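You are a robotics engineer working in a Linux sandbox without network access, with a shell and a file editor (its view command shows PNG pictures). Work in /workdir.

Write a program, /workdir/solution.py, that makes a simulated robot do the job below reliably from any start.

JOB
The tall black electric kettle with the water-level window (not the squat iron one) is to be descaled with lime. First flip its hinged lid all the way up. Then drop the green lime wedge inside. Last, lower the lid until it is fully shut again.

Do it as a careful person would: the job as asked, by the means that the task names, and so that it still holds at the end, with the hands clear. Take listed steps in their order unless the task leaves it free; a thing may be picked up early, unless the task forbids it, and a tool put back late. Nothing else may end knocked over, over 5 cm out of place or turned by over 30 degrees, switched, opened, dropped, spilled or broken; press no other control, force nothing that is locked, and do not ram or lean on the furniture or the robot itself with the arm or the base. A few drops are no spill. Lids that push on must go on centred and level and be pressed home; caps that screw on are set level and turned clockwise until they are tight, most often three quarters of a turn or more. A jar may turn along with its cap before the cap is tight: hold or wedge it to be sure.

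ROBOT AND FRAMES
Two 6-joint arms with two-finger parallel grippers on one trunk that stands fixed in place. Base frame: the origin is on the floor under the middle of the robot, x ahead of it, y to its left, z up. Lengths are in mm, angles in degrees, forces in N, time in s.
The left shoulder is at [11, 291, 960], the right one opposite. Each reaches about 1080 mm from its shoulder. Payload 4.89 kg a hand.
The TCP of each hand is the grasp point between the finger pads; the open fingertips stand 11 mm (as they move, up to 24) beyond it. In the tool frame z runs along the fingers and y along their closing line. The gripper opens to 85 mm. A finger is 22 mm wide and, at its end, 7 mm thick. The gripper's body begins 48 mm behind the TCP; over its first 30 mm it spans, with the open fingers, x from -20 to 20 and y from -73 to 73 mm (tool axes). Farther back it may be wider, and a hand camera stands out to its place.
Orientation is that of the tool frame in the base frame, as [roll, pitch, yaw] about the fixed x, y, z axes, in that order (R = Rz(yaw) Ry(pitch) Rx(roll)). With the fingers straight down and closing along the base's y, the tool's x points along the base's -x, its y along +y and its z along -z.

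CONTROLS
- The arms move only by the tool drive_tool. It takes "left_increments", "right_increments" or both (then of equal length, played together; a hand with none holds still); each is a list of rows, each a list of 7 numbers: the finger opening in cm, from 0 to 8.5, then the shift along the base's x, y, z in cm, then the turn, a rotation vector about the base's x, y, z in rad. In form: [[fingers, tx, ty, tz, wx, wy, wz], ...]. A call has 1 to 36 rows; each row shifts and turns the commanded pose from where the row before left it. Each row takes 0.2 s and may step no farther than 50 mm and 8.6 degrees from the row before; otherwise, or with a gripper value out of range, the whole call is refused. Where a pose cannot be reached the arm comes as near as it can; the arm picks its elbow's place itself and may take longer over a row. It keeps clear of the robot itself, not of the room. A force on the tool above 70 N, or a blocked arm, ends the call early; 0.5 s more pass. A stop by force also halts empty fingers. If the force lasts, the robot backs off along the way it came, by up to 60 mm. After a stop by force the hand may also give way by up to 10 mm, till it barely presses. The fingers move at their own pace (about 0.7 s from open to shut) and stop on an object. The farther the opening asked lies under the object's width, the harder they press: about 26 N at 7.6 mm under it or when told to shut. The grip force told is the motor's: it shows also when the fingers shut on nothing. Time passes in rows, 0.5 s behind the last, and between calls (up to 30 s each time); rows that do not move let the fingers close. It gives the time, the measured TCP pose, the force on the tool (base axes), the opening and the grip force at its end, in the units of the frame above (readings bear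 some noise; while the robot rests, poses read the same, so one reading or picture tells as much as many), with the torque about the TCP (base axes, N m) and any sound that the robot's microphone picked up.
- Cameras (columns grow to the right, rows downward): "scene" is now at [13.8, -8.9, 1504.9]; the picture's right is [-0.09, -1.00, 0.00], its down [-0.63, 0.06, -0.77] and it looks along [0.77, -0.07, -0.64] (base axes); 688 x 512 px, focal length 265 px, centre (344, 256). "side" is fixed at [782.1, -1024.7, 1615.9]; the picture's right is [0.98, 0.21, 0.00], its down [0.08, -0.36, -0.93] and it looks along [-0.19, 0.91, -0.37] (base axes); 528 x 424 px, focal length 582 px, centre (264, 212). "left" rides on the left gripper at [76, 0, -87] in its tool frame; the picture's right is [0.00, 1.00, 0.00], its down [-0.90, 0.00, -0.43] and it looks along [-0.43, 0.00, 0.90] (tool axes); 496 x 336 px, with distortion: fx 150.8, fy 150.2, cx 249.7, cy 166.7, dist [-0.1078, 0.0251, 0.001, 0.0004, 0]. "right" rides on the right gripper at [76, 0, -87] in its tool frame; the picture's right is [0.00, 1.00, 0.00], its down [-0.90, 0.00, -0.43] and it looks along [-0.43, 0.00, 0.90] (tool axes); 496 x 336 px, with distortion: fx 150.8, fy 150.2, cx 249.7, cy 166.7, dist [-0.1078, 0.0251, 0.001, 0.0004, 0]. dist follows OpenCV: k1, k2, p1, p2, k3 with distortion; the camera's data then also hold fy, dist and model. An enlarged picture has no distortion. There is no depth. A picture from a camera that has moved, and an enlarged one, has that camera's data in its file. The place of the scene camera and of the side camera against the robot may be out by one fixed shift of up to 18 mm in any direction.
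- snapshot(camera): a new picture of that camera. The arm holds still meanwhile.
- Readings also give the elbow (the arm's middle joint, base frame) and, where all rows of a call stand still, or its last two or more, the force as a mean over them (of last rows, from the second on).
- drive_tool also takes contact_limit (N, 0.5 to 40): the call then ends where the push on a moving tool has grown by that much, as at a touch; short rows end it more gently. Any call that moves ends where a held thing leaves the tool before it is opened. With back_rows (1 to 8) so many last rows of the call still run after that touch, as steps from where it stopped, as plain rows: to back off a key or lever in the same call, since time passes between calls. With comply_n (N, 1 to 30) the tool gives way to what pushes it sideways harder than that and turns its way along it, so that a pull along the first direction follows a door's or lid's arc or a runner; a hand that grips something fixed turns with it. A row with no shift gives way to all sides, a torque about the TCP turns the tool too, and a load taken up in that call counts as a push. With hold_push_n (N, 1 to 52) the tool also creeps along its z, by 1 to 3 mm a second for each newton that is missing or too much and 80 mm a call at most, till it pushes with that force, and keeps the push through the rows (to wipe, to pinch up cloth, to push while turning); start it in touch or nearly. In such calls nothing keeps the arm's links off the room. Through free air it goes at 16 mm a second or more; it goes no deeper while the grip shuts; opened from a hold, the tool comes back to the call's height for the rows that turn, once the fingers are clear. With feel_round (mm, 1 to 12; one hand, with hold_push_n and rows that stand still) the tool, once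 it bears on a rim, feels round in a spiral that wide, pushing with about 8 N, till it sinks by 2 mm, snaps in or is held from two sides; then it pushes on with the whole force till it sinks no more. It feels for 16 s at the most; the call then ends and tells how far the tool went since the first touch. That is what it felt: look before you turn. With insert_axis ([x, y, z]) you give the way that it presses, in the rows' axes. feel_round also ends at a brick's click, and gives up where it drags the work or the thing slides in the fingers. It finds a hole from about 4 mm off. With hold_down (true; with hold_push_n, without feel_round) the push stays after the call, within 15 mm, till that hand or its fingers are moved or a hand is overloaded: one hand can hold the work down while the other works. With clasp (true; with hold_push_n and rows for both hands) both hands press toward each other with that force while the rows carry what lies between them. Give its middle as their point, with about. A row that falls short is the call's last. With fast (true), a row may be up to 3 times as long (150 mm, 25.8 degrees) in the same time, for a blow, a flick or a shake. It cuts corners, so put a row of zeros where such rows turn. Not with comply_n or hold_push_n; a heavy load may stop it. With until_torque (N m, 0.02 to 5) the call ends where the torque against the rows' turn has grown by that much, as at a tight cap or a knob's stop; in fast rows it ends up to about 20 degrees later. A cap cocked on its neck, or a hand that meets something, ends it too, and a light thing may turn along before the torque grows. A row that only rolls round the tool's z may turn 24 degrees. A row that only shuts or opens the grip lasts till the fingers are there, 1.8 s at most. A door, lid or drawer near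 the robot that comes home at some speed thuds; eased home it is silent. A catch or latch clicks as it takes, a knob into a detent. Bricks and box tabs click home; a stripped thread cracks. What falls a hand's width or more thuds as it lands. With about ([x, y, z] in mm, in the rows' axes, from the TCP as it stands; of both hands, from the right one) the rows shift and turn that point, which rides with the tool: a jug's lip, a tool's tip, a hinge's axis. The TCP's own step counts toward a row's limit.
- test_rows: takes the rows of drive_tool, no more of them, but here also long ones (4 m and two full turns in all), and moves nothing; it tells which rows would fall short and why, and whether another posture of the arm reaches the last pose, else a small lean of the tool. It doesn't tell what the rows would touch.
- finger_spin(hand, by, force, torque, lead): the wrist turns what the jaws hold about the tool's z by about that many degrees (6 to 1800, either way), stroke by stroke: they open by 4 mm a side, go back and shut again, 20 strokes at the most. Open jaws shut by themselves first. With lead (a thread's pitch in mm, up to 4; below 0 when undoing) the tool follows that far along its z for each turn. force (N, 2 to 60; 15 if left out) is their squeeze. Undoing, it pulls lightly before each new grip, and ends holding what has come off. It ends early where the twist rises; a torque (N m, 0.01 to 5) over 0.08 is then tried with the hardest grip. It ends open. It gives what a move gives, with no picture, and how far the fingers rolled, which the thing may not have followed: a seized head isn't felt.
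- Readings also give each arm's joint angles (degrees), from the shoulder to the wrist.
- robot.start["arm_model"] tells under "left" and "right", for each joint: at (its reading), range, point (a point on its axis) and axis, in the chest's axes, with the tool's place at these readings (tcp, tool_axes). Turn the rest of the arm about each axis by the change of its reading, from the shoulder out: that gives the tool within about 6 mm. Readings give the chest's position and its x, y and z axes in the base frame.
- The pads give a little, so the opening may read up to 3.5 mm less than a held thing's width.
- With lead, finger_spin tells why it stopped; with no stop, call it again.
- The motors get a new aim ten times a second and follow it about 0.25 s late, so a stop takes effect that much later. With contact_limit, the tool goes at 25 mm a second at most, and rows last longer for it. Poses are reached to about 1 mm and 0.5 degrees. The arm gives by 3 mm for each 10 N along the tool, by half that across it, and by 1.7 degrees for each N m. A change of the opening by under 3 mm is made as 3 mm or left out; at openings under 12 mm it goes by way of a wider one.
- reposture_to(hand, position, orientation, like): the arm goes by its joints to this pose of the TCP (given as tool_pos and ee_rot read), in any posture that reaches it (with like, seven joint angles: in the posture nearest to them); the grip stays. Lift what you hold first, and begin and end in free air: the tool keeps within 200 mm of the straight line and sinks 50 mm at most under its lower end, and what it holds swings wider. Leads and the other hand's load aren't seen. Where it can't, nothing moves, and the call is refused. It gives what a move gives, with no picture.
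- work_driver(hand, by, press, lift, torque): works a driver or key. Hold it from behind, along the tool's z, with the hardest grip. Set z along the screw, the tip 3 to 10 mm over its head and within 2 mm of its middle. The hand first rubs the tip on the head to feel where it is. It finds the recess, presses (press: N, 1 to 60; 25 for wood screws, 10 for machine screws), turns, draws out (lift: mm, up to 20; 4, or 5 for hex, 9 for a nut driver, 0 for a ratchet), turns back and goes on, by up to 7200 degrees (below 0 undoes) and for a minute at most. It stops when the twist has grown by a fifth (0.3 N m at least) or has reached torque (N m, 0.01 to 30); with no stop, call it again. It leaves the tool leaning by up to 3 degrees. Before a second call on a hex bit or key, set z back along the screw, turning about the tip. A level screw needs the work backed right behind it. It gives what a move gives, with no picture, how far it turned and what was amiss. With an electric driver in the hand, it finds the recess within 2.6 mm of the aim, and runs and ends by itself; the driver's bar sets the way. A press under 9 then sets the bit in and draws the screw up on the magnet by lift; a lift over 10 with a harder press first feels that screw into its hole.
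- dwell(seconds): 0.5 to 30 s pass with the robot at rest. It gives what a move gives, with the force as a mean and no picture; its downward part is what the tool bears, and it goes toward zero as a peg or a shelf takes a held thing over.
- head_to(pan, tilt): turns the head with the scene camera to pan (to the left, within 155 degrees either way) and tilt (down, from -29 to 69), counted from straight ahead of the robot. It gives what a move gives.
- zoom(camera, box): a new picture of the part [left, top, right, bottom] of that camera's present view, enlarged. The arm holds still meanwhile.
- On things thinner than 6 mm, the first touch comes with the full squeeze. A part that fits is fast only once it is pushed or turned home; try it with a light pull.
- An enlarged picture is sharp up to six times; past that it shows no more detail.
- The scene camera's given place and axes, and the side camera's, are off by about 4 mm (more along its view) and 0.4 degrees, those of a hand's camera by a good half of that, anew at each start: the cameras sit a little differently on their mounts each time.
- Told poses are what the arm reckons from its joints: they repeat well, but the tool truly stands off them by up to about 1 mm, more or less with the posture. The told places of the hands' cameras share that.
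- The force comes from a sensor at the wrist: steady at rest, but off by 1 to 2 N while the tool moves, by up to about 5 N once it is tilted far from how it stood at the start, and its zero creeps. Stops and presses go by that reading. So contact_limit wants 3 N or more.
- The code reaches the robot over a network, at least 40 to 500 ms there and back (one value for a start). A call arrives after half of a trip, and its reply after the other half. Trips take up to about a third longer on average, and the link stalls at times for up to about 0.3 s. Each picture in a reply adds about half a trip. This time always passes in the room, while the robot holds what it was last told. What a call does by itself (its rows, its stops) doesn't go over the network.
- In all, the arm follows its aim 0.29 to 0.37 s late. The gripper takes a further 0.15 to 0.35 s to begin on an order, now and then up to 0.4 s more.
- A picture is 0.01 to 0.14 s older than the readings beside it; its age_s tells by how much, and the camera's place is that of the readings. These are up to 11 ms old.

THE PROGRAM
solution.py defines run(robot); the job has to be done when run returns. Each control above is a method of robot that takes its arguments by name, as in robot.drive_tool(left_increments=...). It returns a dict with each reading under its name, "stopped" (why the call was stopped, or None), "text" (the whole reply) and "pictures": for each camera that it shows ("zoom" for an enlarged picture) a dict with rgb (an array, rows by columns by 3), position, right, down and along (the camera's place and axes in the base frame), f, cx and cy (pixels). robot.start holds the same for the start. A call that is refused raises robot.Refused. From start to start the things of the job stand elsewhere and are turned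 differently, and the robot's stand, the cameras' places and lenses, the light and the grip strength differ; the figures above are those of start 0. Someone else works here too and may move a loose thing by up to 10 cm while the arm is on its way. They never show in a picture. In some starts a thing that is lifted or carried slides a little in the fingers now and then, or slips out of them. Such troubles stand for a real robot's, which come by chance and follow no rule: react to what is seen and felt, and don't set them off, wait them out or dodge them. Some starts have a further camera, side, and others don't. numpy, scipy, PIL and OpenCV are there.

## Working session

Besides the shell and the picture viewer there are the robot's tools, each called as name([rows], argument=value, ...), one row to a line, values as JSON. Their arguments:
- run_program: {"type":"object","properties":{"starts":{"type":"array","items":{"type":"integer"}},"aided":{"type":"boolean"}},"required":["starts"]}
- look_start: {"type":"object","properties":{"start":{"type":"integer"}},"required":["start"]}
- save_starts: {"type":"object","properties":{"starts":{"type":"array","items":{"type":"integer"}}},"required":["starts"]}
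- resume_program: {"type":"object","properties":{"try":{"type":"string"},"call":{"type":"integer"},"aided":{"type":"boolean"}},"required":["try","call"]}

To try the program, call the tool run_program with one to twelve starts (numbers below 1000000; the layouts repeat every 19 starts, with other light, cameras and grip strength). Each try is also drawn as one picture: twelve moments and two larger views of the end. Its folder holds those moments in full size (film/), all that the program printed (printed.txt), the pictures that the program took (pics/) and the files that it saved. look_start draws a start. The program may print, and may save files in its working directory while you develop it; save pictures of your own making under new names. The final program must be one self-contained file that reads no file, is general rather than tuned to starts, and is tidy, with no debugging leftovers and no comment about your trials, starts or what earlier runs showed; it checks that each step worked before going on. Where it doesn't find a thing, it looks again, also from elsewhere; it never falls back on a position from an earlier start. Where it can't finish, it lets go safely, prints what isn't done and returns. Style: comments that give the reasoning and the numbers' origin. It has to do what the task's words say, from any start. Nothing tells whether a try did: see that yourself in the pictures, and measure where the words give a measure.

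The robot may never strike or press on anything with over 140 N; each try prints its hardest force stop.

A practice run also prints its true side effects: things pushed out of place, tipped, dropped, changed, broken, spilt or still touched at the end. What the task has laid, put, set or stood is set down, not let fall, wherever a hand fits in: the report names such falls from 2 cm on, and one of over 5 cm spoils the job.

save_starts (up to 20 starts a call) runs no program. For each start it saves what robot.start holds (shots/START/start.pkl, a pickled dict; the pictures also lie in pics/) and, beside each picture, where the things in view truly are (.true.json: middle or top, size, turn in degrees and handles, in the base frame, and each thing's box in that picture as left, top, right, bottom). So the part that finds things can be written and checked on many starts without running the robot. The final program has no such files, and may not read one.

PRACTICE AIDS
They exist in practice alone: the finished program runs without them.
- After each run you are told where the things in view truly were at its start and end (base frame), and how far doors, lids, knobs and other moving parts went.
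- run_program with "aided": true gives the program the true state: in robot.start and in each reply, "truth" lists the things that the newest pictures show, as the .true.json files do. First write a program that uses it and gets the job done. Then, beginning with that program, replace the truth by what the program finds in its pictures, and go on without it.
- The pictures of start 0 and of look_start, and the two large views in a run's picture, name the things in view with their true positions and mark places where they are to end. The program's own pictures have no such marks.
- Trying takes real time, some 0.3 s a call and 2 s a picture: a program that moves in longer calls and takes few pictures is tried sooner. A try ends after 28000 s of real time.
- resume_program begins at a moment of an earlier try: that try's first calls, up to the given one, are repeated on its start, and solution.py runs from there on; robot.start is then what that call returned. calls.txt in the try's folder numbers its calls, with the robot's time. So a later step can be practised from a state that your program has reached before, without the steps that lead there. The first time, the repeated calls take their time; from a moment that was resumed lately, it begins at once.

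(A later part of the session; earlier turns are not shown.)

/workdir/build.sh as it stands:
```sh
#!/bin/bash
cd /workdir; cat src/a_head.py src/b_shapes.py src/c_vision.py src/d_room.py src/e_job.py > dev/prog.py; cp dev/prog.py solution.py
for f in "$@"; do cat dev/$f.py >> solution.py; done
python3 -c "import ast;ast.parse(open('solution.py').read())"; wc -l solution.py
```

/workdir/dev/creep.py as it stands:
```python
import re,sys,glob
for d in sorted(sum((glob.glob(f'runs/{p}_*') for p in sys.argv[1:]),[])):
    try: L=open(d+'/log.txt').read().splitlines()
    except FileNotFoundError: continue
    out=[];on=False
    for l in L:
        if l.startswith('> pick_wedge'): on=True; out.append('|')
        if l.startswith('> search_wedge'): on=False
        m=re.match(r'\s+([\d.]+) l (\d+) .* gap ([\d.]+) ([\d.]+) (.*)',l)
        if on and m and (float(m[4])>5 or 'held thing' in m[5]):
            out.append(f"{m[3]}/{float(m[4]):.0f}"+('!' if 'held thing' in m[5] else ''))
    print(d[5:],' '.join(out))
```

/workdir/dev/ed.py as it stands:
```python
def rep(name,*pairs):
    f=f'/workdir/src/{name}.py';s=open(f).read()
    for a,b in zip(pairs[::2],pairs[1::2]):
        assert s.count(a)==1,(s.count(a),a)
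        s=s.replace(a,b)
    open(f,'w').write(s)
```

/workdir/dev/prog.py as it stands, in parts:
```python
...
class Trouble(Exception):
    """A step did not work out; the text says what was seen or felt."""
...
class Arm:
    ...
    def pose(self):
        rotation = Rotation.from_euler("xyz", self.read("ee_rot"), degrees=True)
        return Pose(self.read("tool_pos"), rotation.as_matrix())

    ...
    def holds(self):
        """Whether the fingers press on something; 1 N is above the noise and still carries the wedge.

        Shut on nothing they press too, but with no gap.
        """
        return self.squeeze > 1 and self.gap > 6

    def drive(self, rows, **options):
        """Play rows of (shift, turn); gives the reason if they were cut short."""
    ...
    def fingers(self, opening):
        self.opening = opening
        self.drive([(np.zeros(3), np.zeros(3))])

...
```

run_program(starts=[200,201,208,209,50,52])

```text
start 200: the program ran to its end; ended at 241 s after 121 calls; force stops 0; side effects: none; picture: runs/031_start200/film.png
truly, at the start (base frame, mm): kettle lid middle [821.0, -36.0, 1130.0], turned to -0.0 degrees (shut 0.0, open 82.0); lime wedge middle [637.0, 53.0, 928.0], turned 45.0 degrees; kettle middle [820.0, -64.0, 1029.0], turned -90.0 degrees
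truly, at the end (base frame, mm): kettle lid middle [819.0, -35.0, 1130.0], turned to -0.0 degrees (shut 0.0, open 82.0); lime wedge middle [854.0, 4.0, 950.0], turned 138.0 degrees; kettle middle [819.0, -63.0, 1029.0], turned -90.0 degrees; burner cap middle [619.0, 414.0, 924.0], turned -90.0 degrees; large front burner knob middle [396.0, 340.0, 803.0], turned to 0.0 degrees (shut 0.0, open 170.0)
truly, parts that move: kettle lid turns from 0 (shut) to 82 (open) degrees: -0 at the start, -0 to 82 on the way, -0 at the end; large front burner knob turns from 0 (shut) to 170 (open) degrees: 0 at the start, 0 to 0 on the way, 0 at the end; kettle switch turns from 0 (shut) to 14 (open) degrees: 0 at the start, 0 to 0 on the way, 0 at the end; iron kettle handle turns from -105 (shut) to 105 (open) degrees: -0 at the start, -0 to -0 on the way, -0 at the end; cooker wall switch slides from 0 (shut) to 16 (open) mm: 16 at the start, 16 to 16 on the way, 16 at the end; pan drawer slides from 0 (shut) to 400 (open) mm: 0 at the start, 0 to 0 on the way, 0 at the end
kettle at [821.3 -30.  916.5  -0. ]
done: find the kettle
spout felt -1.0 mm from where it was seen
done: flip the lid up
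done: drop the wedge in
lid pressed with 19 N, a click
done: shut the lid
done: clear the hands

start 201: the program ran to its end; ended at 213 s after 126 calls; force stops 0; side effects: none; picture: runs/031_start201/film.png
truly, at the start (base frame, mm): kettle lid middle [821.0, 15.0, 1130.0], turned to -0.0 degrees (shut 0.0, open 82.0); lime wedge middle [517.0, 268.0, 928.0], turned -94.0 degrees; kettle middle [820.0, -13.0, 1029.0], turned -90.0 degrees
truly, at the end (base frame, mm): kettle lid middle [821.0, 15.0, 1130.0], turned to -0.0 degrees (shut 0.0, open 82.0); lime wedge middle [814.0, -22.0, 958.0], turned -124.0 degrees; kettle middle [821.0, -13.0, 1029.0], turned -90.0 degrees; burner cap middle [619.0, 464.0, 924.0], turned -90.0 degrees; large front burner knob middle [396.0, 390.0, 803.0], turned to 0.0 degrees (shut 0.0, open 170.0)
truly, parts that move: kettle lid turns from 0 (shut) to 82 (open) degrees: -0 at the start, -0 to 82 on the way, -0 at the end; large front burner knob turns from 0 (shut) to 170 (open) degrees: 0 at the start, 0 to 0 on the way, 0 at the end; kettle switch turns from 0 (shut) to 14 (open) degrees: 0 at the start, 0 to 0 on the way, 0 at the end; cooker wall switch slides from 0 (shut) to 16 (open) mm: 16 at the start, 16 to 16 on the way, 16 at the end; iron kettle handle turns from -105 (shut) to 105 (open) degrees: -0 at the start, -0 to -0 on the way, -0 at the end; pan drawer slides from 0 (shut) to 400 (open) mm: 0 at the start, 0 to 0 on the way, 0 at the end; kettle burner knob turns from 0 (shut) to 170 (open) degrees: 0 at the start, 0 to 0 on the way, 0 at the end
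kettle at [822.3  19.2 912.9   0.1]
done: find the kettle
spout felt +2.7 mm from where it was seen
done: flip the lid up
done: drop the wedge in
lid pressed with 16 N, a click
done: shut the lid
done: clear the hands

start 208: the program ran to its end; ended at 246 s after 121 calls; force stops 0; side effects: none; picture: runs/031_start208/film.png
truly, at the start (base frame, mm): kettle lid middle [820.0, -86.0, 1130.0], turned to -0.0 degrees (shut 0.0, open 82.0); lime wedge middle [643.0, 11.0, 928.0], turned 150.0 degrees; kettle middle [820.0, -114.0, 1029.0], turned -90.0 degrees
truly, at the end (base frame, mm): kettle lid middle [818.0, -85.0, 1130.0], turned to -0.0 degrees (shut 0.0, open 82.0); lime wedge middle [872.0, -57.0, 949.0], turned 118.0 degrees; kettle middle [818.0, -113.0, 1029.0], turned -90.0 degrees; burner cap middle [619.0, 364.0, 924.0], turned -90.0 degrees; large front burner knob middle [396.0, 290.0, 803.0], turned to 0.0 degrees (shut 0.0, open 170.0); kettle burner knob middle [396.0, 517.0, 803.0], turned to 0.0 degrees (shut 0.0, open 170.0)
truly, parts that move: kettle lid turns from 0 (shut) to 82 (open) degrees: -0 at the start, -0 to 82 on the way, -0 at the end; large front burner knob turns from 0 (shut) to 170 (open) degrees: 0 at the start, 0 to 0 on the way, 0 at the end; kettle burner knob turns from 0 (shut) to 170 (open) degrees: 0 at the start, 0 to 0 on the way, 0 at the end; kettle switch turns from 0 (shut) to 14 (open) degrees: 0 at the start, 0 to 0 on the way, 0 at the end; iron kettle handle turns from -105 (shut) to 105 (open) degrees: -0 at the start, -0 to -0 on the way, -0 at the end; cooker wall switch slides from 0 (shut) to 16 (open) mm: 16 at the start, 16 to 16 on the way, 16 at the end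; pan drawer slides from 0 (shut) to 400 (open) mm: 0 at the start, 0 to 0 on the way, 0 at the end
kettle at [822.8 -81.6 915.4  -0.1]
done: find the kettle
spout felt +0.7 mm from where it was seen
done: flip the lid up
done: drop the wedge in
lid pressed with 18 N, a click
done: shut the lid
done: clear the hands

start 209: the program ran to its end; ended at 224 s after 122 calls; force stops 0; side effects: none; picture: runs/031_start209/film.png
truly, at the start (base frame, mm): kettle lid middle [771.0, 14.0, 1130.0], turned to -0.0 degrees (shut 0.0, open 82.0); lime wedge middle [491.0, 24.0, 928.0], turned -126.0 degrees; kettle middle [770.0, -14.0, 1029.0], turned -90.0 degrees
truly, at the end (base frame, mm): kettle lid middle [770.0, 12.0, 1130.0], turned to -0.0 degrees (shut 0.0, open 82.0); lime wedge middle [733.0, 7.0, 951.0], turned -174.0 degrees; kettle middle [770.0, -16.0, 1029.0], turned -90.0 degrees; burner cap middle [569.0, 464.0, 924.0], turned -90.0 degrees; large front burner knob middle [346.0, 390.0, 803.0], turned to 0.0 degrees (shut 0.0, open 170.0)
truly, parts that move: kettle lid turns from 0 (shut) to 82 (open) degrees: -0 at the start, -0 to 82 on the way, -0 at the end; large front burner knob turns from 0 (shut) to 170 (open) degrees: 0 at the start, 0 to 0 on the way, 0 at the end; kettle switch turns from 0 (shut) to 14 (open) degrees: 0 at the start, 0 to 0 on the way, 0 at the end; cooker wall switch slides from 0 (shut) to 16 (open) mm: 16 at the start, 16 to 16 on the way, 16 at the end; iron kettle handle turns from -105 (shut) to 105 (open) degrees: -0 at the start, -0 to -0 on the way, -0 at the end; pan drawer slides from 0 (shut) to 400 (open) mm: 0 at the start, 0 to 0 on the way, 0 at the end
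kettle at [771.5  18.4 914.3   0.1]
done: find the kettle
spout felt +2.8 mm from where it was seen
done: flip the lid up
done: drop the wedge in
lid pressed with 18 N, a click
done: shut the lid
done: clear the hands

start 50: the program ran to its end; ended at 244 s after 128 calls; force stops 0; side effects: none; picture: runs/031_start50/film.png
truly, at the start (base frame, mm): kettle lid middle [821.0, 14.0, 1130.0], turned to -0.0 degrees (shut 0.0, open 82.0); lime wedge middle [788.0, 238.0, 928.0], turned 49.0 degrees; kettle middle [820.0, -14.0, 1029.0], turned -90.0 degrees
truly, at the end (base frame, mm): kettle lid middle [820.0, 16.0, 1130.0], turned to -0.0 degrees (shut 0.0, open 82.0); lime wedge middle [813.0, -16.0, 958.0], turned -77.0 degrees; kettle middle [819.0, -12.0, 1029.0], turned -90.0 degrees; burner cap middle [619.0, 464.0, 924.0], turned -90.0 degrees; large front burner knob middle [396.0, 390.0, 803.0], turned to 0.0 degrees (shut 0.0, open 170.0)
truly, parts that move: kettle lid turns from 0 (shut) to 82 (open) degrees: -0 at the start, -0 to 82 on the way, -0 at the end; large front burner knob turns from 0 (shut) to 170 (open) degrees: 0 at the start, 0 to 0 on the way, 0 at the end; kettle switch turns from 0 (shut) to 14 (open) degrees: 0 at the start, 0 to 0 on the way, 0 at the end; iron kettle handle turns from -105 (shut) to 105 (open) degrees: -0 at the start, -0 to -0 on the way, -0 at the end; cooker wall switch slides from 0 (shut) to 16 (open) mm: 16 at the start, 16 to 16 on the way, 16 at the end; pan drawer slides from 0 (shut) to 400 (open) mm: 0 at the start, 0 to 0 on the way, 0 at the end
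kettle at [819.8  15.  914.   -0.3]
done: find the kettle
spout felt +0.8 mm from where it was seen
done: flip the lid up
done: drop the wedge in
lid pressed with 19 N, a click
done: shut the lid
done: clear the hands

start 52: the program ran to its end; ended at 227 s after 130 calls; force stops 0; side effects: none; picture: runs/031_start52/film.png
truly, at the start (base frame, mm): kettle lid middle [871.0, -36.0, 1130.0], turned to -0.0 degrees (shut 0.0, open 82.0); lime wedge middle [705.0, 87.0, 928.0], turned -126.0 degrees; kettle middle [870.0, -64.0, 1029.0], turned -90.0 degrees
truly, at the end (base frame, mm): kettle lid middle [868.0, -35.0, 1130.0], turned to -0.0 degrees (shut 0.0, open 82.0); lime wedge middle [904.0, 6.0, 950.0], turned 169.0 degrees; kettle middle [867.0, -63.0, 1029.0], turned -90.0 degrees; large front burner knob middle [446.0, 340.0, 803.0], turned to 0.0 degrees (shut 0.0, open 170.0); burner cap middle [669.0, 414.0, 924.0], turned -90.0 degrees
truly, parts that move: kettle lid turns from 0 (shut) to 82 (open) degrees: -0 at the start, -0 to 82 on the way, -0 at the end; large front burner knob turns from 0 (shut) to 170 (open) degrees: 0 at the start, 0 to 0 on the way, 0 at the end; kettle switch turns from 0 (shut) to 14 (open) degrees: 0 at the start, 0 to 0 on the way, 0 at the end; iron kettle handle turns from -105 (shut) to 105 (open) degrees: -0 at the start, -0 to -0 on the way, -0 at the end; cooker wall switch slides from 0 (shut) to 16 (open) mm: 16 at the start, 16 to 16 on the way, 16 at the end; pan drawer slides from 0 (shut) to 400 (open) mm: 0 at the start, 0 to 0 on the way, 0 at the end
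kettle at [870.4 -31.3 915.1  -0.2]
done: find the kettle
spout felt +0.9 mm from where it was seen
done: flip the lid up
done: drop the wedge in
lid pressed with 22 N, a click
done: shut the lid
done: clear the hands
```

```bash
cd /workdir && python3 dev/creep.py 031
```

```text
031_start200 | 22.8/20 22.8/20 22.4/18 22.4/18 22.4/19 22.4/19
031_start201 | 22.8/16 22.8/17 22.8/16 22.8/16 22.8/16 22.8/16
031_start208 | 21.4/13 21.4/13 21.4/13 21.1/12 20.1/19 18.5/13 18.5/13
031_start209 | 22.1/16 22.1/16 22.1/16 21.6/16 21.6/15 21.6/16
031_start50 | 22.8/14 22.8/23 22.8/22 22.5/21 22.5/22 22.5/21 22.5/22
031_start52 | 22.8/19 22.1/15 22.1/15 20.7/14 20.4/23 20.4/24 20.4/24
```

```bash
cd /workdir && grep -n dwell runs/021_start32/calls.txt; cat > solution.py <<'EOF'
def run(robot):
    def show(tag, r):
        print(tag, r["t"], r["left_finger_gap"], r["left_finger_force"], r.get("stopped"), [l for l in r["text"].splitlines() if l.startswith("heard")])
    show("start", robot.start)
    for o in (1.65, 1.35):
        show("close", robot.drive_tool(left_increments=[[o,0,0,0,0,0,0]]))
        show("dwell", robot.dwell(seconds=3))
    show("open", robot.drive_tool(left_increments=[[4.5,0,0,0,0,0,0]]))
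    show("up", robot.drive_tool(left_increments=[[4.5,0,0,2,0,0,0]]*3))
EOF
```

```text
60:60 112.7 s dwell
62:62 116.1 s dwell
64:64 119.6 s dwell
66:66 123.0 s dwell
68:68 126.8 s dwell
```

resume_program(try="021_start32", call=68)

```text
start 32: the program ran to its end; ended at 142 s after 6 calls; force stops 0; side effects: none; picture: runs/032_start32/film.png
truly, at the start (base frame, mm): kettle lid middle [820.0, -86.0, 1130.0], turned to -0.0 degrees (shut 0.0, open 82.0); lime wedge middle [638.0, 40.0, 928.0], turned 170.0 degrees; kettle middle [820.0, -114.0, 1029.0], turned -90.0 degrees
truly, at the end (base frame, mm): kettle lid middle [822.0, -134.0, 1187.0], turned to 81.8 degrees (shut 0.0, open 82.0); lime wedge middle [638.0, 37.0, 928.0], turned 169.0 degrees; kettle middle [821.0, -113.0, 1029.0], turned -89.0 degrees; kettle switch middle [725.0, -139.0, 953.0], turned to 0.0 degrees (shut 0.0, open 14.0); kettle base middle [820.0, -82.0, 926.0], turned -90.0 degrees; pan drawer middle [676.0, -25.0, 764.0], slid to 0.0 (shut 0.0, open 400.0); burner cap middle [619.0, 364.0, 924.0], turned -90.0 degrees; right pan grate middle [753.0, 360.0, 928.0], turned -90.0 degrees; darjeeling tea jar middle [990.0, 145.0, 996.0], turned -104.0 degrees; large front burner knob middle [396.0, 290.0, 803.0], turned to 0.0 degrees (shut 0.0, open 170.0); burner cap middle [889.0, 374.0, 924.0], turned -90.0 degrees; iron kettle lid middle [900.0, 394.0, 1031.0], turned -90.0 degrees
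truly, parts that move: kettle lid turns from 0 (shut) to 82 (open) degrees: -0 at the start, -0 to 82 on the way, 81.8 at the end; large front burner knob turns from 0 (shut) to 170 (open) degrees: 0 at the start, 0 to 0 on the way, 0 at the end; kettle burner knob turns from 0 (shut) to 170 (open) degrees: 0 at the start, 0 to 0 on the way, 0 at the end; kettle switch turns from 0 (shut) to 14 (open) degrees: 0 at the start, 0 to 0 on the way, 0 at the end; cooker wall switch slides from 0 (shut) to 16 (open) mm: 16 at the start, 16 to 16 on the way, 16 at the end; iron kettle handle turns from -105 (shut) to 105 (open) degrees: -0 at the start, -0 to -0 on the way, -0 at the end; pan drawer slides from 0 (shut) to 400 (open) mm: 0 at the start, 0 to 0 on the way, 0 at the end
start 126.8 22.8 20.4 None []
close 128.8 22.1 23.7 None []
dwell 132.7 22.1 24.1 None []
close 134.6 20.8 34.6 None []
dwell 138.5 20.8 34.6 None []
open 140.2 45.1 0.1 None []
up 141.9 45.1 0.1 None []
```

```bash
cd /workdir/dev && python3 - <<'EOF'
from ed import rep
rep('e_job',
"""HARDEST = 45.0                          # a catch takes 40 N at the most
""",
"""HARDEST = 45.0                          # a catch takes 40 N at the most
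FIRM = 18.0                             # grip on the wedge: 2/3 of the full one, which can crush it
""",
"""        self.may_be_inside = False      # the wedge was last seen over the kettle's mouth
""",
"""        self.full_grip = None           # of the free hand, in N
        self.may_be_inside = False      # the wedge was last seen over the kettle's mouth
""",
"""        self.kettle.pose[2] -= lower
""",
"""        self.kettle.pose[2] -= lower
        self.full_grip = arm.squeeze        # shut on nothing, the fingers press with all they have
""",
"""        arm.fingers(hold.width + 11)        # five steps of the pinch end 4 under its width
""",
"""        arm.fingers(hold.width + 11)        # four steps of the pinch end in a light first touch
""",
'''        """Close till the wedge is just firmly held: the full 26 N or more could crush it.

        The fingers' least step is 3 mm, and each mm under the wedge's width adds 2 to 5 N.
        """
        arm = self.free_hand
        while arm.squeeze < 8:
            if arm.gap < 14:
                raise Trouble("the fingers closed on nothing")
            arm.fingers(arm.opening - 3)
''',
'''        """Close in the fingers' least steps of 3 mm till they touch, then on till the grip is firm.

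        The grip grows evenly to its full force at 7.6 mm under the wedge's width.
        """
        arm, firm = self.free_hand, min(FIRM, self.full_grip)
        while (missing := 7.6 * (firm - arm.squeeze) / self.full_grip) > 1.5:
            if arm.gap < 14:
                raise Trouble("the fingers closed on nothing")
            arm.fingers(arm.opening - (max(missing, 3) if arm.holds() else 3))
''')
rep('d_room',
"""        self.opening = opening
        self.drive(""",
"""        self.opening = float(np.clip(opening, 0, 85))
        self.drive(""")
EOF
cd /workdir && ./build.sh stress hook
```

```text
1147 solution.py
```

run_program(starts=[58,80,77,112])

```text
start 58: the program ran to its end; ended at 775 s after 346 calls; force stops 0; side effects: none; picture: runs/033_start58/film.png
truly, at the start (base frame, mm): kettle lid middle [871.0, 15.0, 1130.0], turned to -0.0 degrees (shut 0.0, open 82.0); lime wedge middle [623.0, 79.0, 928.0], turned -104.0 degrees; kettle middle [870.0, -13.0, 1029.0], turned -90.0 degrees
truly, at the end (base frame, mm): kettle lid middle [871.0, 14.0, 1130.0], turned to -0.0 degrees (shut 0.0, open 82.0); lime wedge middle [899.0, 23.0, 950.0], turned 26.0 degrees; kettle middle [871.0, -14.0, 1029.0], turned -90.0 degrees; large front burner knob middle [446.0, 390.0, 803.0], turned to 0.0 degrees (shut 0.0, open 170.0); burner cap middle [669.0, 464.0, 924.0], turned -90.0 degrees
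truly, parts that move: kettle lid turns from 0 (shut) to 82 (open) degrees: -0 at the start, -0 to 82 on the way, -0 at the end; large front burner knob turns from 0 (shut) to 170 (open) degrees: 0 at the start, 0 to 0 on the way, 0 at the end; kettle switch turns from 0 (shut) to 14 (open) degrees: 0 at the start, 0 to 0 on the way, 0 at the end; iron kettle handle turns from -105 (shut) to 105 (open) degrees: -0 at the start, -0 to -0 on the way, -0 at the end; cooker wall switch slides from 0 (shut) to 16 (open) mm: 16 at the start, 16 to 16 on the way, 16 at the end; pan drawer slides from 0 (shut) to 400 (open) mm: 0 at the start, 0 to 0 on the way, 0 at the end
kettle at [870.4  16.4 915.4   0.7]
done: find the kettle
spout felt +0.0 mm from where it was seen
done: flip the lid up
  seen [-247.   57.    0.   74.] False
  got 23.0 12.7 lean [-0.  0. -1.]
put -150 -30 70 40
  seen [-180.  -25.    0.  231.] True
  got 48.6 17.0 lean [ 0. -0. -1.]
put -125 25 90 4
  seen [-119.   19.    0.   78.] True
  got 48.6 15.1 lean [ 0.5  0.1 -0.8]
put -30 250 20 4
  seen [-34. 245.   0. 223.] True
  got 49.3 12.8 lean [-0. -0. -1.]
put -130 -140 0 40
  seen [-183. -243.    0.  -32.] True
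  got 26.9 15.2 lean [ 0.2 -0.1 -1. ]
put -75 100 40 4
drop the wedge in: the fingers closed on nothing
drop the wedge in: stopped in row 1 (left hand): the held thing left the tool; the commanded pose is now the measured one
done: drop the wedge in
lid pressed with 19 N, a click
done: shut the lid
done: clear the hands

start 80: the program ran to its end; ended at 618 s after 289 calls; force stops 0; side effects: none; picture: runs/033_start80/film.png
truly, at the start (base frame, mm): kettle lid middle [870.0, -86.0, 1130.0], turned to -0.0 degrees (shut 0.0, open 82.0); lime wedge middle [682.0, 65.0, 928.0], turned -107.0 degrees; kettle middle [870.0, -114.0, 1029.0], turned -90.0 degrees
truly, at the end (base frame, mm): kettle lid middle [871.0, -86.0, 1130.0], turned to -0.0 degrees (shut 0.0, open 82.0); lime wedge middle [851.0, -48.0, 955.0], turned -101.0 degrees; kettle middle [870.0, -114.0, 1029.0], turned -90.0 degrees; burner cap middle [669.0, 364.0, 924.0], turned -90.0 degrees; large front burner knob middle [446.0, 290.0, 803.0], turned to 0.0 degrees (shut 0.0, open 170.0); kettle burner knob middle [446.0, 517.0, 803.0], turned to 0.0 degrees (shut 0.0, open 170.0)
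truly, parts that move: kettle lid turns from 0 (shut) to 82 (open) degrees: -0 at the start, -0 to 82 on the way, -0 at the end; large front burner knob turns from 0 (shut) to 170 (open) degrees: 0 at the start, 0 to 0 on the way, 0 at the end; kettle burner knob turns from 0 (shut) to 170 (open) degrees: 0 at the start, 0 to 0 on the way, 0 at the end; kettle switch turns from 0 (shut) to 14 (open) degrees: 0 at the start, 0 to 0 on the way, 0 at the end; iron kettle handle turns from -105 (shut) to 105 (open) degrees: -0 at the start, -0 to -0 on the way, -0 at the end; cooker wall switch slides from 0 (shut) to 16 (open) mm: 16 at the start, 16 to 16 on the way, 16 at the end; pan drawer slides from 0 (shut) to 400 (open) mm: 0 at the start, 0 to 0 on the way, 0 at the end
kettle at [870.2 -83.  914.2   0.3]
done: find the kettle
spout felt +0.6 mm from where it was seen
done: flip the lid up
  seen [-188.  145.    0.   70.] False
  got 22.8 19.4 lean [ 0.  0. -1.]
put -125 25 90 40
  seen [-130.   43.    0.   27.] False
  trouble stopped in row 3 (left hand): the held thing left the tool; the commanded pose is now the measured one
  seen [-128.   40.    0.   22.] False
  got 22.4 19.7 lean [ 0.5  0.2 -0.9]
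put 0 128 0 40
  seen [-39. 159.   0. 179.] True
  got 48.9 21.0 lean [-0. -0. -1.]
put -30 250 20 40
  seen [-29. 259.   0. 176.] True
  got 49.1 21.6 lean [ 0.  0. -1.]
put -300 -100 30 4
  seen [-302. -103.    0.   29.] True
  got 48.9 21.0 lean [ 0.  0. -1.]
put 60 130 90 4
done: drop the wedge in
lid pressed with 18 N, a click
done: shut the lid
done: clear the hands

start 77: the program ran to its end; ended at 678 s after 292 calls; force stops 0; side effects: none; picture: runs/033_start77/film.png
truly, at the start (base frame, mm): kettle lid middle [871.0, 14.0, 1130.0], turned to -0.0 degrees (shut 0.0, open 82.0); lime wedge middle [623.0, 79.0, 928.0], turned -104.0 degrees; kettle middle [870.0, -14.0, 1029.0], turned -90.0 degrees
truly, at the end (base frame, mm): kettle lid middle [870.0, 14.0, 1130.0], turned to -0.0 degrees (shut 0.0, open 82.0); lime wedge middle [864.0, 69.0, 951.0], turned 10.0 degrees; kettle middle [869.0, -14.0, 1029.0], turned -89.0 degrees; large front burner knob middle [446.0, 390.0, 803.0], turned to 0.0 degrees (shut 0.0, open 170.0); burner cap middle [669.0, 464.0, 924.0], turned -90.0 degrees
truly, parts that move: kettle lid turns from 0 (shut) to 82 (open) degrees: -0 at the start, -0 to 82 on the way, -0 at the end; large front burner knob turns from 0 (shut) to 170 (open) degrees: 0 at the start, 0 to 0 on the way, 0 at the end; kettle switch turns from 0 (shut) to 14 (open) degrees: 0 at the start, 0 to 0 on the way, 0 at the end; cooker wall switch slides from 0 (shut) to 16 (open) mm: 16 at the start, 16 to 16 on the way, 16 at the end; iron kettle handle turns from -105 (shut) to 105 (open) degrees: -0 at the start, -0 to -0 on the way, -0 at the end; pan drawer slides from 0 (shut) to 400 (open) mm: 0 at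 the start, 0 to 0 on the way, 0 at the end
kettle at [869.5  19.1 916.6   0.5]
done: find the kettle
spout felt -1.2 mm from where it was seen
done: flip the lid up
  seen [-245.   61.    0.   74.] False
  got 22.8 16.6 lean [-0.  0. -1.]
put -300 -100 30 4
  seen [-297. -105.    0.   25.] False
  got 22.8 15.5 lean [ 0.  0. -1.]
put 0 128 0 40
  seen [  9. 118.   0. -37.] True
  got 49.2 16.1 lean [ 0.2 -0.3 -0.9]
put -75 100 40 40
  seen [-55.  95.   0.  10.] True
  got 19.1 15.6 lean [ 0.5 -0.4 -0.8]
put -150 -30 70 4
  seen [-159.  -15.    0.  351.] True
  got 29.0 25.3 lean [-0. -0. -1.]
put 60 130 90 4
done: drop the wedge in
lid pressed with 16 N, a click
done: shut the lid
done: clear the hands

start 112: the program ran to its end; ended at 1019 s after 429 calls; force stops 0; side effects: none; picture: runs/033_start112/film.png
truly, at the start (base frame, mm): kettle lid middle [871.0, -36.0, 1130.0], turned to -0.0 degrees (shut 0.0, open 82.0); lime wedge middle [886.0, 109.0, 928.0], turned 142.0 degrees; kettle middle [870.0, -64.0, 1029.0], turned -90.0 degrees
truly, at the end (base frame, mm): kettle lid middle [871.0, -88.0, 1187.0], turned to 81.8 degrees (shut 0.0, open 82.0); lime wedge middle [856.0, 89.0, 920.0], turned 115.0 degrees; kettle middle [870.0, -66.0, 1029.0], turned -90.0 degrees; large front burner knob middle [446.0, 340.0, 803.0], turned to 0.0 degrees (shut 0.0, open 170.0); burner cap middle [669.0, 414.0, 924.0], turned -90.0 degrees
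truly, parts that move: kettle lid turns from 0 (shut) to 82 (open) degrees: -0 at the start, -0 to 82 on the way, 81.8 at the end; large front burner knob turns from 0 (shut) to 170 (open) degrees: 0 at the start, 0 to 0 on the way, 0 at the end; kettle switch turns from 0 (shut) to 14 (open) degrees: 0 at the start, 0 to 0 on the way, 0 at the end; cooker wall switch slides from 0 (shut) to 16 (open) mm: 16 at the start, 16 to 16 on the way, 16 at the end; iron kettle handle turns from -105 (shut) to 105 (open) degrees: -0 at the start, -0 to -0 on the way, -0 at the end; pan drawer slides from 0 (shut) to 400 (open) mm: 0 at the start, 0 to 0 on the way, 0 at the end
kettle at [866.5 -30.4 912.4   0.8]
done: find the kettle
spout felt +2.9 mm from where it was seen
done: flip the lid up
  seen [  9. 141.   0. -37.] False
  got 22.2 14.4 lean [ 0.2 -0.2 -1. ]
put -130 -140 0 4
  seen [-132. -144.    0.   -2.] False
  got 21.1 20.2 lean [ 0.3 -0.  -1. ]
put -125 25 90 4
  seen [-130.   18.    0.   88.] False
  got 47.6 14.3 lean [ 0.5 -0.  -0.9]
put -110 60 140 4
  seen [-100.   62.    0.  135.] False
  got 22.6 17.4 lean [ 0.2 -0.2 -1. ]
put -150 -30 70 40
  seen [-195.   -1.    0.   63.] True
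  got 48.8 18.4 lean [ 0. -0. -1.]
put 0 128 0 40
drop the wedge in: stopped in row 4 (left hand): the held thing left the tool; the commanded pose is now the measured one
drop the wedge in: stopped in row 3 (left hand): the held thing left the tool; the commanded pose is now the measured one
drop the wedge in: stopped in row 4 (left hand): the held thing left the tool; the commanded pose is now the measured one
drop the wedge in: stopped in row 4 (left hand): the held thing left the tool; the commanded pose is now the measured one
drop the wedge in: the fingers closed on nothing
drop the wedge in: stopped in row 3 (left hand): the held thing left the tool; the commanded pose is now the measured one
drop the wedge in: the wedge lies where the hand has no room
drop the wedge in: the fingers closed on nothing
letting go: stopped in row 3 (left hand): the held thing left the tool; the commanded pose is now the measured one
done: clear the hands
NOT DONE: drop the wedge in; shut the lid
```

```bash
cd /workdir && for f in runs/02[1-8]_*/log.txt runs/03[0-3]_*/log.txt; do awk '/^> hold_kettle/{on=1} on&&/= approach/{print prev; exit} {prev=$0}' $f | sed -E 's/.*gap ([0-9.]+) ([0-9.]+).*/\1 \2/'; done | sort -k2 -n | sed -n '1p;$p'
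cd dev && python3 - <<'EOF'
from ed import rep
rep('e_job',
"""        self.full_grip = None           # of the free hand, in N
""",
"""        self.full_grip = 26.0           # of the free hand: the nominal force, till it is measured
""")
EOF
cd /workdir && ./build.sh && tail -5 solution.py && grep -c "dev " solution.py; awk 'length>108' solution.py | wc -l; md5sum solution.py
```

```text
0.0 12.0
0.0 34.9
1081 solution.py
    while steps and attempt(job, *steps[0]):
        steps.pop(0)
    attempt(job, "clear the hands", job.park, 2)
    if steps:
        print("NOT DONE:", "; ".join(name for name, _, _ in steps))
0
0
66cb4106cecc5a5d91dd81f2fda4bed0  solution.py
```

run_program(starts=[210,211,212,213,214,215,216,217,218,219])

```text
start 210: the program ran to its end; ended at 244 s after 128 calls; force stops 0; side effects: none; picture: runs/034_start210/film.png
truly, at the start (base frame, mm): kettle lid middle [871.0, 15.0, 1130.0], turned to -0.0 degrees (shut 0.0, open 82.0); lime wedge middle [623.0, 79.0, 928.0], turned -104.0 degrees; kettle middle [870.0, -13.0, 1029.0], turned -90.0 degrees
truly, at the end (base frame, mm): kettle lid middle [869.0, 15.0, 1130.0], turned to -0.0 degrees (shut 0.0, open 82.0); lime wedge middle [879.0, -20.0, 958.0], turned -81.0 degrees; kettle middle [869.0, -13.0, 1029.0], turned -90.0 degrees; large front burner knob middle [446.0, 390.0, 803.0], turned to 0.0 degrees (shut 0.0, open 170.0); burner cap middle [669.0, 464.0, 924.0], turned -90.0 degrees
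truly, parts that move: kettle lid turns from 0 (shut) to 82 (open) degrees: -0 at the start, -0 to 82 on the way, -0 at the end; large front burner knob turns from 0 (shut) to 170 (open) degrees: 0 at the start, 0 to 0 on the way, 0 at the end; kettle switch turns from 0 (shut) to 14 (open) degrees: 0 at the start, 0 to 0 on the way, 0 at the end; cooker wall switch slides from 0 (shut) to 16 (open) mm: 16 at the start, 16 to 16 on the way, 16 at the end; iron kettle handle turns from -105 (shut) to 105 (open) degrees: -0 at the start, -0 to -0 on the way, -0 at the end; pan drawer slides from 0 (shut) to 400 (open) mm: 0 at the start, 0 to 0 on the way, 0 at the end
kettle at [8.697e+02 1.770e+01 9.158e+02 2.000e-01]
done: find the kettle
spout felt +0.6 mm from where it was seen
done: flip the lid up
done: drop the wedge in
lid pressed with 18 N, a click
done: shut the lid
done: clear the hands

start 211: the program ran to its end; ended at 224 s after 126 calls; force stops 0; side effects: none; picture: runs/034_start211/film.png
truly, at the start (base frame, mm): kettle lid middle [771.0, 14.0, 1130.0], turned to -0.0 degrees (shut 0.0, open 82.0); lime wedge middle [752.0, 225.0, 928.0], turned -136.0 degrees; kettle middle [770.0, -14.0, 1029.0], turned -90.0 degrees
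truly, at the end (base frame, mm): kettle lid middle [770.0, 14.0, 1130.0], turned to -0.0 degrees (shut 0.0, open 82.0); lime wedge middle [810.0, 54.0, 950.0], turned 153.0 degrees; kettle middle [770.0, -14.0, 1029.0], turned -90.0 degrees; burner cap middle [569.0, 464.0, 924.0], turned -90.0 degrees; large front burner knob middle [346.0, 390.0, 803.0], turned to 0.0 degrees (shut 0.0, open 170.0)
truly, parts that move: kettle lid turns from 0 (shut) to 82 (open) degrees: -0 at the start, -0 to 82 on the way, -0 at the end; large front burner knob turns from 0 (shut) to 170 (open) degrees: 0 at the start, 0 to 0 on the way, 0 at the end; kettle switch turns from 0 (shut) to 14 (open) degrees: 0 at the start, 0 to 0 on the way, 0 at the end; cooker wall switch slides from 0 (shut) to 16 (open) mm: 16 at the start, 16 to 16 on the way, 16 at the end; iron kettle handle turns from -105 (shut) to 105 (open) degrees: -0 at the start, -0 to -0 on the way, -0 at the end; pan drawer slides from 0 (shut) to 400 (open) mm: 0 at the start, 0 to 0 on the way, 0 at the end
kettle at [7.716e+02 1.690e+01 9.138e+02 5.000e-01]
done: find the kettle
spout felt +0.9 mm from where it was seen
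done: flip the lid up
done: drop the wedge in
lid pressed with 23 N, a click
done: shut the lid
done: clear the hands

start 212: the program ran to its end; ended at 224 s after 125 calls; force stops 0; side effects: none; picture: runs/034_start212/film.png
truly, at the start (base frame, mm): kettle lid middle [871.0, 14.0, 1130.0], turned to -0.0 degrees (shut 0.0, open 82.0); lime wedge middle [658.0, 203.0, 928.0], turned -89.0 degrees; kettle middle [870.0, -14.0, 1029.0], turned -90.0 degrees
truly, at the end (base frame, mm): kettle lid middle [869.0, 15.0, 1130.0], turned to -0.0 degrees (shut 0.0, open 82.0); lime wedge middle [870.0, -30.0, 958.0], turned -45.0 degrees; kettle middle [869.0, -13.0, 1029.0], turned -90.0 degrees; large front burner knob middle [446.0, 390.0, 803.0], turned to 0.0 degrees (shut 0.0, open 170.0); burner cap middle [669.0, 464.0, 924.0], turned -90.0 degrees
truly, parts that move: kettle lid turns from 0 (shut) to 82 (open) degrees: -0 at the start, -0 to 82 on the way, -0 at the end; large front burner knob turns from 0 (shut) to 170 (open) degrees: 0 at the start, 0 to 0 on the way, 0 at the end; kettle switch turns from 0 (shut) to 14 (open) degrees: 0 at the start, 0 to 0 on the way, 0 at the end; cooker wall switch slides from 0 (shut) to 16 (open) mm: 16 at the start, 16 to 16 on the way, 16 at the end; iron kettle handle turns from -105 (shut) to 105 (open) degrees: -0 at the start, -0 to -0 on the way, -0 at the end; pan drawer slides from 0 (shut) to 400 (open) mm: 0 at the start, 0 to 0 on the way, 0 at the end
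kettle at [ 8.698e+02  1.860e+01  9.174e+02 -2.000e-01]
done: find the kettle
spout felt -0.8 mm from where it was seen
done: flip the lid up
done: drop the wedge in
lid pressed with 17 N, a click
done: shut the lid
done: clear the hands

start 213: the program ran to its end; ended at 247 s after 121 calls; force stops 0; side effects: none; picture: runs/034_start213/film.png
truly, at the start (base frame, mm): kettle lid middle [870.0, -86.0, 1130.0], turned to -0.0 degrees (shut 0.0, open 82.0); lime wedge middle [682.0, 65.0, 928.0], turned -107.0 degrees; kettle middle [870.0, -114.0, 1029.0], turned -90.0 degrees
truly, at the end (base frame, mm): kettle lid middle [869.0, -84.0, 1130.0], turned to -0.0 degrees (shut 0.0, open 82.0); lime wedge middle [877.0, -131.0, 958.0], turned -39.0 degrees; kettle middle [869.0, -112.0, 1029.0], turned -89.0 degrees; burner cap middle [669.0, 364.0, 924.0], turned -90.0 degrees; large front burner knob middle [446.0, 290.0, 803.0], turned to 0.0 degrees (shut 0.0, open 170.0); kettle burner knob middle [446.0, 517.0, 803.0], turned to 0.0 degrees (shut 0.0, open 170.0)
truly, parts that move: kettle lid turns from 0 (shut) to 82 (open) degrees: -0 at the start, -0 to 82 on the way, -0 at the end; large front burner knob turns from 0 (shut) to 170 (open) degrees: 0 at the start, 0 to 0 on the way, 0 at the end; kettle burner knob turns from 0 (shut) to 170 (open) degrees: 0 at the start, 0 to 0 on the way, 0 at the end; kettle switch turns from 0 (shut) to 14 (open) degrees: 0 at the start, 0 to 0 on the way, 0 at the end; iron kettle handle turns from -105 (shut) to 105 (open) degrees: -0 at the start, -0 to -0 on the way, -0 at the end; cooker wall switch slides from 0 (shut) to 16 (open) mm: 16 at the start, 16 to 16 on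 the way, 16 at the end; pan drawer slides from 0 (shut) to 400 (open) mm: 0 at the start, 0 to 0 on the way, 0 at the end
kettle at [ 8.692e+02 -8.080e+01  9.119e+02  3.000e-01]
done: find the kettle
spout felt +3.5 mm from where it was seen
done: flip the lid up
done: drop the wedge in
lid pressed with 15 N, a click
done: shut the lid
done: clear the hands

start 214: the program ran to its end; ended at 222 s after 119 calls; force stops 0; side effects: none; picture: runs/034_start214/film.png
truly, at the start (base frame, mm): kettle lid middle [871.0, 15.0, 1130.0], turned to -0.0 degrees (shut 0.0, open 82.0); lime wedge middle [625.0, 213.0, 928.0], turned -52.0 degrees; kettle middle [870.0, -13.0, 1029.0], turned -90.0 degrees
truly, at the end (base frame, mm): kettle lid middle [868.0, 14.0, 1130.0], turned to -0.0 degrees (shut 0.0, open 82.0); lime wedge middle [860.0, -22.0, 958.0], turned -37.0 degrees; kettle middle [868.0, -14.0, 1029.0], turned -90.0 degrees; large front burner knob middle [446.0, 390.0, 803.0], turned to 0.0 degrees (shut 0.0, open 170.0); burner cap middle [669.0, 464.0, 924.0], turned -90.0 degrees
truly, parts that move: kettle lid turns from 0 (shut) to 82 (open) degrees: -0 at the start, -0 to 82 on the way, -0 at the end; large front burner knob turns from 0 (shut) to 170 (open) degrees: 0 at the start, 0 to 0 on the way, 0 at the end; kettle switch turns from 0 (shut) to 14 (open) degrees: 0 at the start, 0 to 0 on the way, 0 at the end; iron kettle handle turns from -105 (shut) to 105 (open) degrees: -0 at the start, -0 to -0 on the way, -0 at the end; cooker wall switch slides from 0 (shut) to 16 (open) mm: 16 at the start, 16 to 16 on the way, 16 at the end; pan drawer slides from 0 (shut) to 400 (open) mm: 0 at the start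, 0 to 0 on the way, 0 at the end
kettle at [871.   18.  912.3   0. ]
done: find the kettle
spout felt +2.9 mm from where it was seen
done: flip the lid up
done: drop the wedge in
lid pressed with 16 N, a click
done: shut the lid
done: clear the hands

start 215: the program ran to its end; ended at 208 s after 116 calls; force stops 0; side effects: none; picture: runs/034_start215/film.png
truly, at the start (base frame, mm): kettle lid middle [771.0, -35.0, 1130.0], turned to -0.0 degrees (shut 0.0, open 82.0); lime wedge middle [509.0, 59.0, 928.0], turned -82.0 degrees; kettle middle [770.0, -63.0, 1029.0], turned -90.0 degrees
truly, at the end (base frame, mm): kettle lid middle [770.0, -36.0, 1130.0], turned to -0.0 degrees (shut 0.0, open 82.0); lime wedge middle [756.0, -75.0, 951.0], turned -55.0 degrees; kettle middle [769.0, -64.0, 1029.0], turned -90.0 degrees; burner cap middle [569.0, 414.0, 924.0], turned -90.0 degrees; large front burner knob middle [346.0, 340.0, 803.0], turned to 0.0 degrees (shut 0.0, open 170.0); kettle burner knob middle [346.0, 567.0, 803.0], turned to 0.0 degrees (shut 0.0, open 170.0)
truly, parts that move: kettle lid turns from 0 (shut) to 82 (open) degrees: -0 at the start, -0 to 82 on the way, -0 at the end; large front burner knob turns from 0 (shut) to 170 (open) degrees: 0 at the start, 0 to 0 on the way, 0 at the end; kettle burner knob turns from 0 (shut) to 170 (open) degrees: 0 at the start, 0 to 0 on the way, 0 at the end; kettle switch turns from 0 (shut) to 14 (open) degrees: 0 at the start, 0 to 0 on the way, 0 at the end; cooker wall switch slides from 0 (shut) to 16 (open) mm: 16 at the start, 16 to 16 on the way, 16 at the end; iron kettle handle turns from -105 (shut) to 105 (open) degrees: -0 at the start, -0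 to -0 on the way, -0 at the end; pan drawer slides from 0 (shut) to 400 (open) mm: 0 at the start, 0 to 0 on the way, 0 at the end
kettle at [ 7.712e+02 -3.400e+01  9.145e+02  5.000e-01]
done: find the kettle
spout felt +1.0 mm from where it was seen
done: flip the lid up
done: drop the wedge in
lid pressed with 16 N, a click
done: shut the lid
done: clear the hands

start 216: the program ran to its end; ended at 221 s after 127 calls; force stops 0; side effects: none; picture: runs/034_start216/film.png
truly, at the start (base frame, mm): kettle lid middle [771.0, 14.0, 1130.0], turned to -0.0 degrees (shut 0.0, open 82.0); lime wedge middle [489.0, 188.0, 928.0], turned -53.0 degrees; kettle middle [770.0, -14.0, 1029.0], turned -90.0 degrees
truly, at the end (base frame, mm): kettle lid middle [771.0, 15.0, 1130.0], turned to -0.0 degrees (shut 0.0, open 82.0); lime wedge middle [764.0, -23.0, 958.0], turned -83.0 degrees; kettle middle [770.0, -13.0, 1029.0], turned -90.0 degrees; burner cap middle [569.0, 464.0, 924.0], turned -90.0 degrees; large front burner knob middle [346.0, 390.0, 803.0], turned to 0.0 degrees (shut 0.0, open 170.0)
truly, parts that move: kettle lid turns from 0 (shut) to 82 (open) degrees: -0 at the start, -0 to 82 on the way, -0 at the end; large front burner knob turns from 0 (shut) to 170 (open) degrees: 0 at the start, 0 to 0 on the way, 0 at the end; kettle switch turns from 0 (shut) to 14 (open) degrees: 0 at the start, 0 to 0 on the way, 0 at the end; iron kettle handle turns from -105 (shut) to 105 (open) degrees: -0 at the start, -0 to -0 on the way, -0 at the end; cooker wall switch slides from 0 (shut) to 16 (open) mm: 16 at the start, 16 to 16 on the way, 16 at the end; pan drawer slides from 0 (shut) to 400 (open) mm: 0 at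 the start, 0 to 0 on the way, 0 at the end
kettle at [7.709e+02 1.600e+01 9.132e+02 1.000e-01]
done: find the kettle
spout felt +2.3 mm from where it was seen
done: flip the lid up
done: drop the wedge in
lid pressed with 17 N, a click
done: shut the lid
done: clear the hands

start 217: the program ran to its end; ended at 228 s after 118 calls; force stops 0; side effects: none; picture: runs/034_start217/film.png
truly, at the start (base frame, mm): kettle lid middle [821.0, -36.0, 1130.0], turned to -0.0 degrees (shut 0.0, open 82.0); lime wedge middle [618.0, 167.0, 928.0], turned 38.0 degrees; kettle middle [820.0, -64.0, 1029.0], turned -90.0 degrees
truly, at the end (base frame, mm): kettle lid middle [820.0, -36.0, 1130.0], turned to -0.0 degrees (shut 0.0, open 82.0); lime wedge middle [836.0, -65.0, 958.0], turned -90.0 degrees; kettle middle [820.0, -64.0, 1029.0], turned -90.0 degrees; burner cap middle [619.0, 414.0, 924.0], turned -90.0 degrees; large front burner knob middle [396.0, 340.0, 803.0], turned to 0.0 degrees (shut 0.0, open 170.0)
truly, parts that move: kettle lid turns from 0 (shut) to 82 (open) degrees: -0 at the start, -0 to 82 on the way, -0 at the end; large front burner knob turns from 0 (shut) to 170 (open) degrees: 0 at the start, 0 to 0 on the way, 0 at the end; kettle switch turns from 0 (shut) to 14 (open) degrees: 0 at the start, 0 to 0 on the way, 0 at the end; iron kettle handle turns from -105 (shut) to 105 (open) degrees: -0 at the start, -0 to -0 on the way, -0 at the end; cooker wall switch slides from 0 (shut) to 16 (open) mm: 16 at the start, 16 to 16 on the way, 16 at the end; pan drawer slides from 0 (shut) to 400 (open) mm: 0 at the start, 0 to 0 on the way, 0 at the end
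kettle at [ 8.198e+02 -3.170e+01  9.165e+02  3.000e-01]
done: find the kettle
spout felt -1.7 mm from where it was seen
done: flip the lid up
done: drop the wedge in
lid pressed with 16 N, a click
done: shut the lid
done: clear the hands

start 218: the program ran to its end; ended at 245 s after 119 calls; force stops 0; side effects: none; picture: runs/034_start218/film.png
truly, at the start (base frame, mm): kettle lid middle [820.0, -86.0, 1130.0], turned to -0.0 degrees (shut 0.0, open 82.0); lime wedge middle [683.0, 166.0, 928.0], turned 166.0 degrees; kettle middle [820.0, -114.0, 1029.0], turned -90.0 degrees
truly, at the end (base frame, mm): kettle lid middle [820.0, -84.0, 1130.0], turned to -0.0 degrees (shut 0.0, open 82.0); lime wedge middle [865.0, -44.0, 950.0], turned 130.0 degrees; kettle middle [820.0, -112.0, 1029.0], turned -90.0 degrees; burner cap middle [619.0, 364.0, 924.0], turned -90.0 degrees; large front burner knob middle [396.0, 290.0, 803.0], turned to 0.0 degrees (shut 0.0, open 170.0); kettle burner knob middle [396.0, 517.0, 803.0], turned to 0.0 degrees (shut 0.0, open 170.0)
truly, parts that move: kettle lid turns from 0 (shut) to 82 (open) degrees: -0 at the start, -0 to 82 on the way, -0 at the end; large front burner knob turns from 0 (shut) to 170 (open) degrees: 0 at the start, 0 to 0 on the way, 0 at the end; kettle burner knob turns from 0 (shut) to 170 (open) degrees: 0 at the start, 0 to 0 on the way, 0 at the end; kettle switch turns from 0 (shut) to 14 (open) degrees: 0 at the start, 0 to 0 on the way, 0 at the end; iron kettle handle turns from -105 (shut) to 105 (open) degrees: -0 at the start, -0 to -0 on the way, -0 at the end; cooker wall switch slides from 0 (shut) to 16 (open) mm: 16 at the start, 16 to 16 on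 the way, 16 at the end; pan drawer slides from 0 (shut) to 400 (open) mm: 0 at the start, 0 to 0 on the way, 0 at the end
kettle at [ 8.189e+02 -7.990e+01  9.170e+02  3.000e-01]
done: find the kettle
spout felt -1.5 mm from where it was seen
done: flip the lid up
done: drop the wedge in
lid pressed with 18 N, a click
done: shut the lid
done: clear the hands

start 219: the program ran to its end; ended at 288 s after 151 calls; force stops 0; side effects: none; picture: runs/034_start219/film.png
truly, at the start (base frame, mm): kettle lid middle [821.0, -36.0, 1130.0], turned to -0.0 degrees (shut 0.0, open 82.0); lime wedge middle [637.0, 53.0, 928.0], turned 45.0 degrees; kettle middle [820.0, -64.0, 1029.0], turned -90.0 degrees
truly, at the end (base frame, mm): kettle lid middle [821.0, -34.0, 1130.0], turned to -0.0 degrees (shut 0.0, open 82.0); lime wedge middle [865.0, -49.0, 954.0], turned -39.0 degrees; kettle middle [820.0, -62.0, 1029.0], turned -90.0 degrees; burner cap middle [619.0, 414.0, 924.0], turned -90.0 degrees; large front burner knob middle [396.0, 340.0, 803.0], turned to 0.0 degrees (shut 0.0, open 170.0)
truly, parts that move: kettle lid turns from 0 (shut) to 82 (open) degrees: -0 at the start, -0 to 82 on the way, -0 at the end; large front burner knob turns from 0 (shut) to 170 (open) degrees: 0 at the start, 0 to 0 on the way, 0 at the end; kettle switch turns from 0 (shut) to 14 (open) degrees: 0 at the start, 0 to 0 on the way, 0 at the end; iron kettle handle turns from -105 (shut) to 105 (open) degrees: -0 at the start, -0 to -0 on the way, -0 at the end; cooker wall switch slides from 0 (shut) to 16 (open) mm: 16 at the start, 16 to 16 on the way, 16 at the end; pan drawer slides from 0 (shut) to 400 (open) mm: 0 at the start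, 0 to 0 on the way, 0 at the end
kettle at [ 8.209e+02 -3.380e+01  9.116e+02  3.000e-01]
done: find the kettle
spout felt +3.7 mm from where it was seen
done: flip the lid up
drop the wedge in: stopped in row 22 (left hand): the held thing left the tool; the commanded pose is now the measured one
done: drop the wedge in
lid pressed with 21 N, a click
done: shut the lid
done: clear the hands
```

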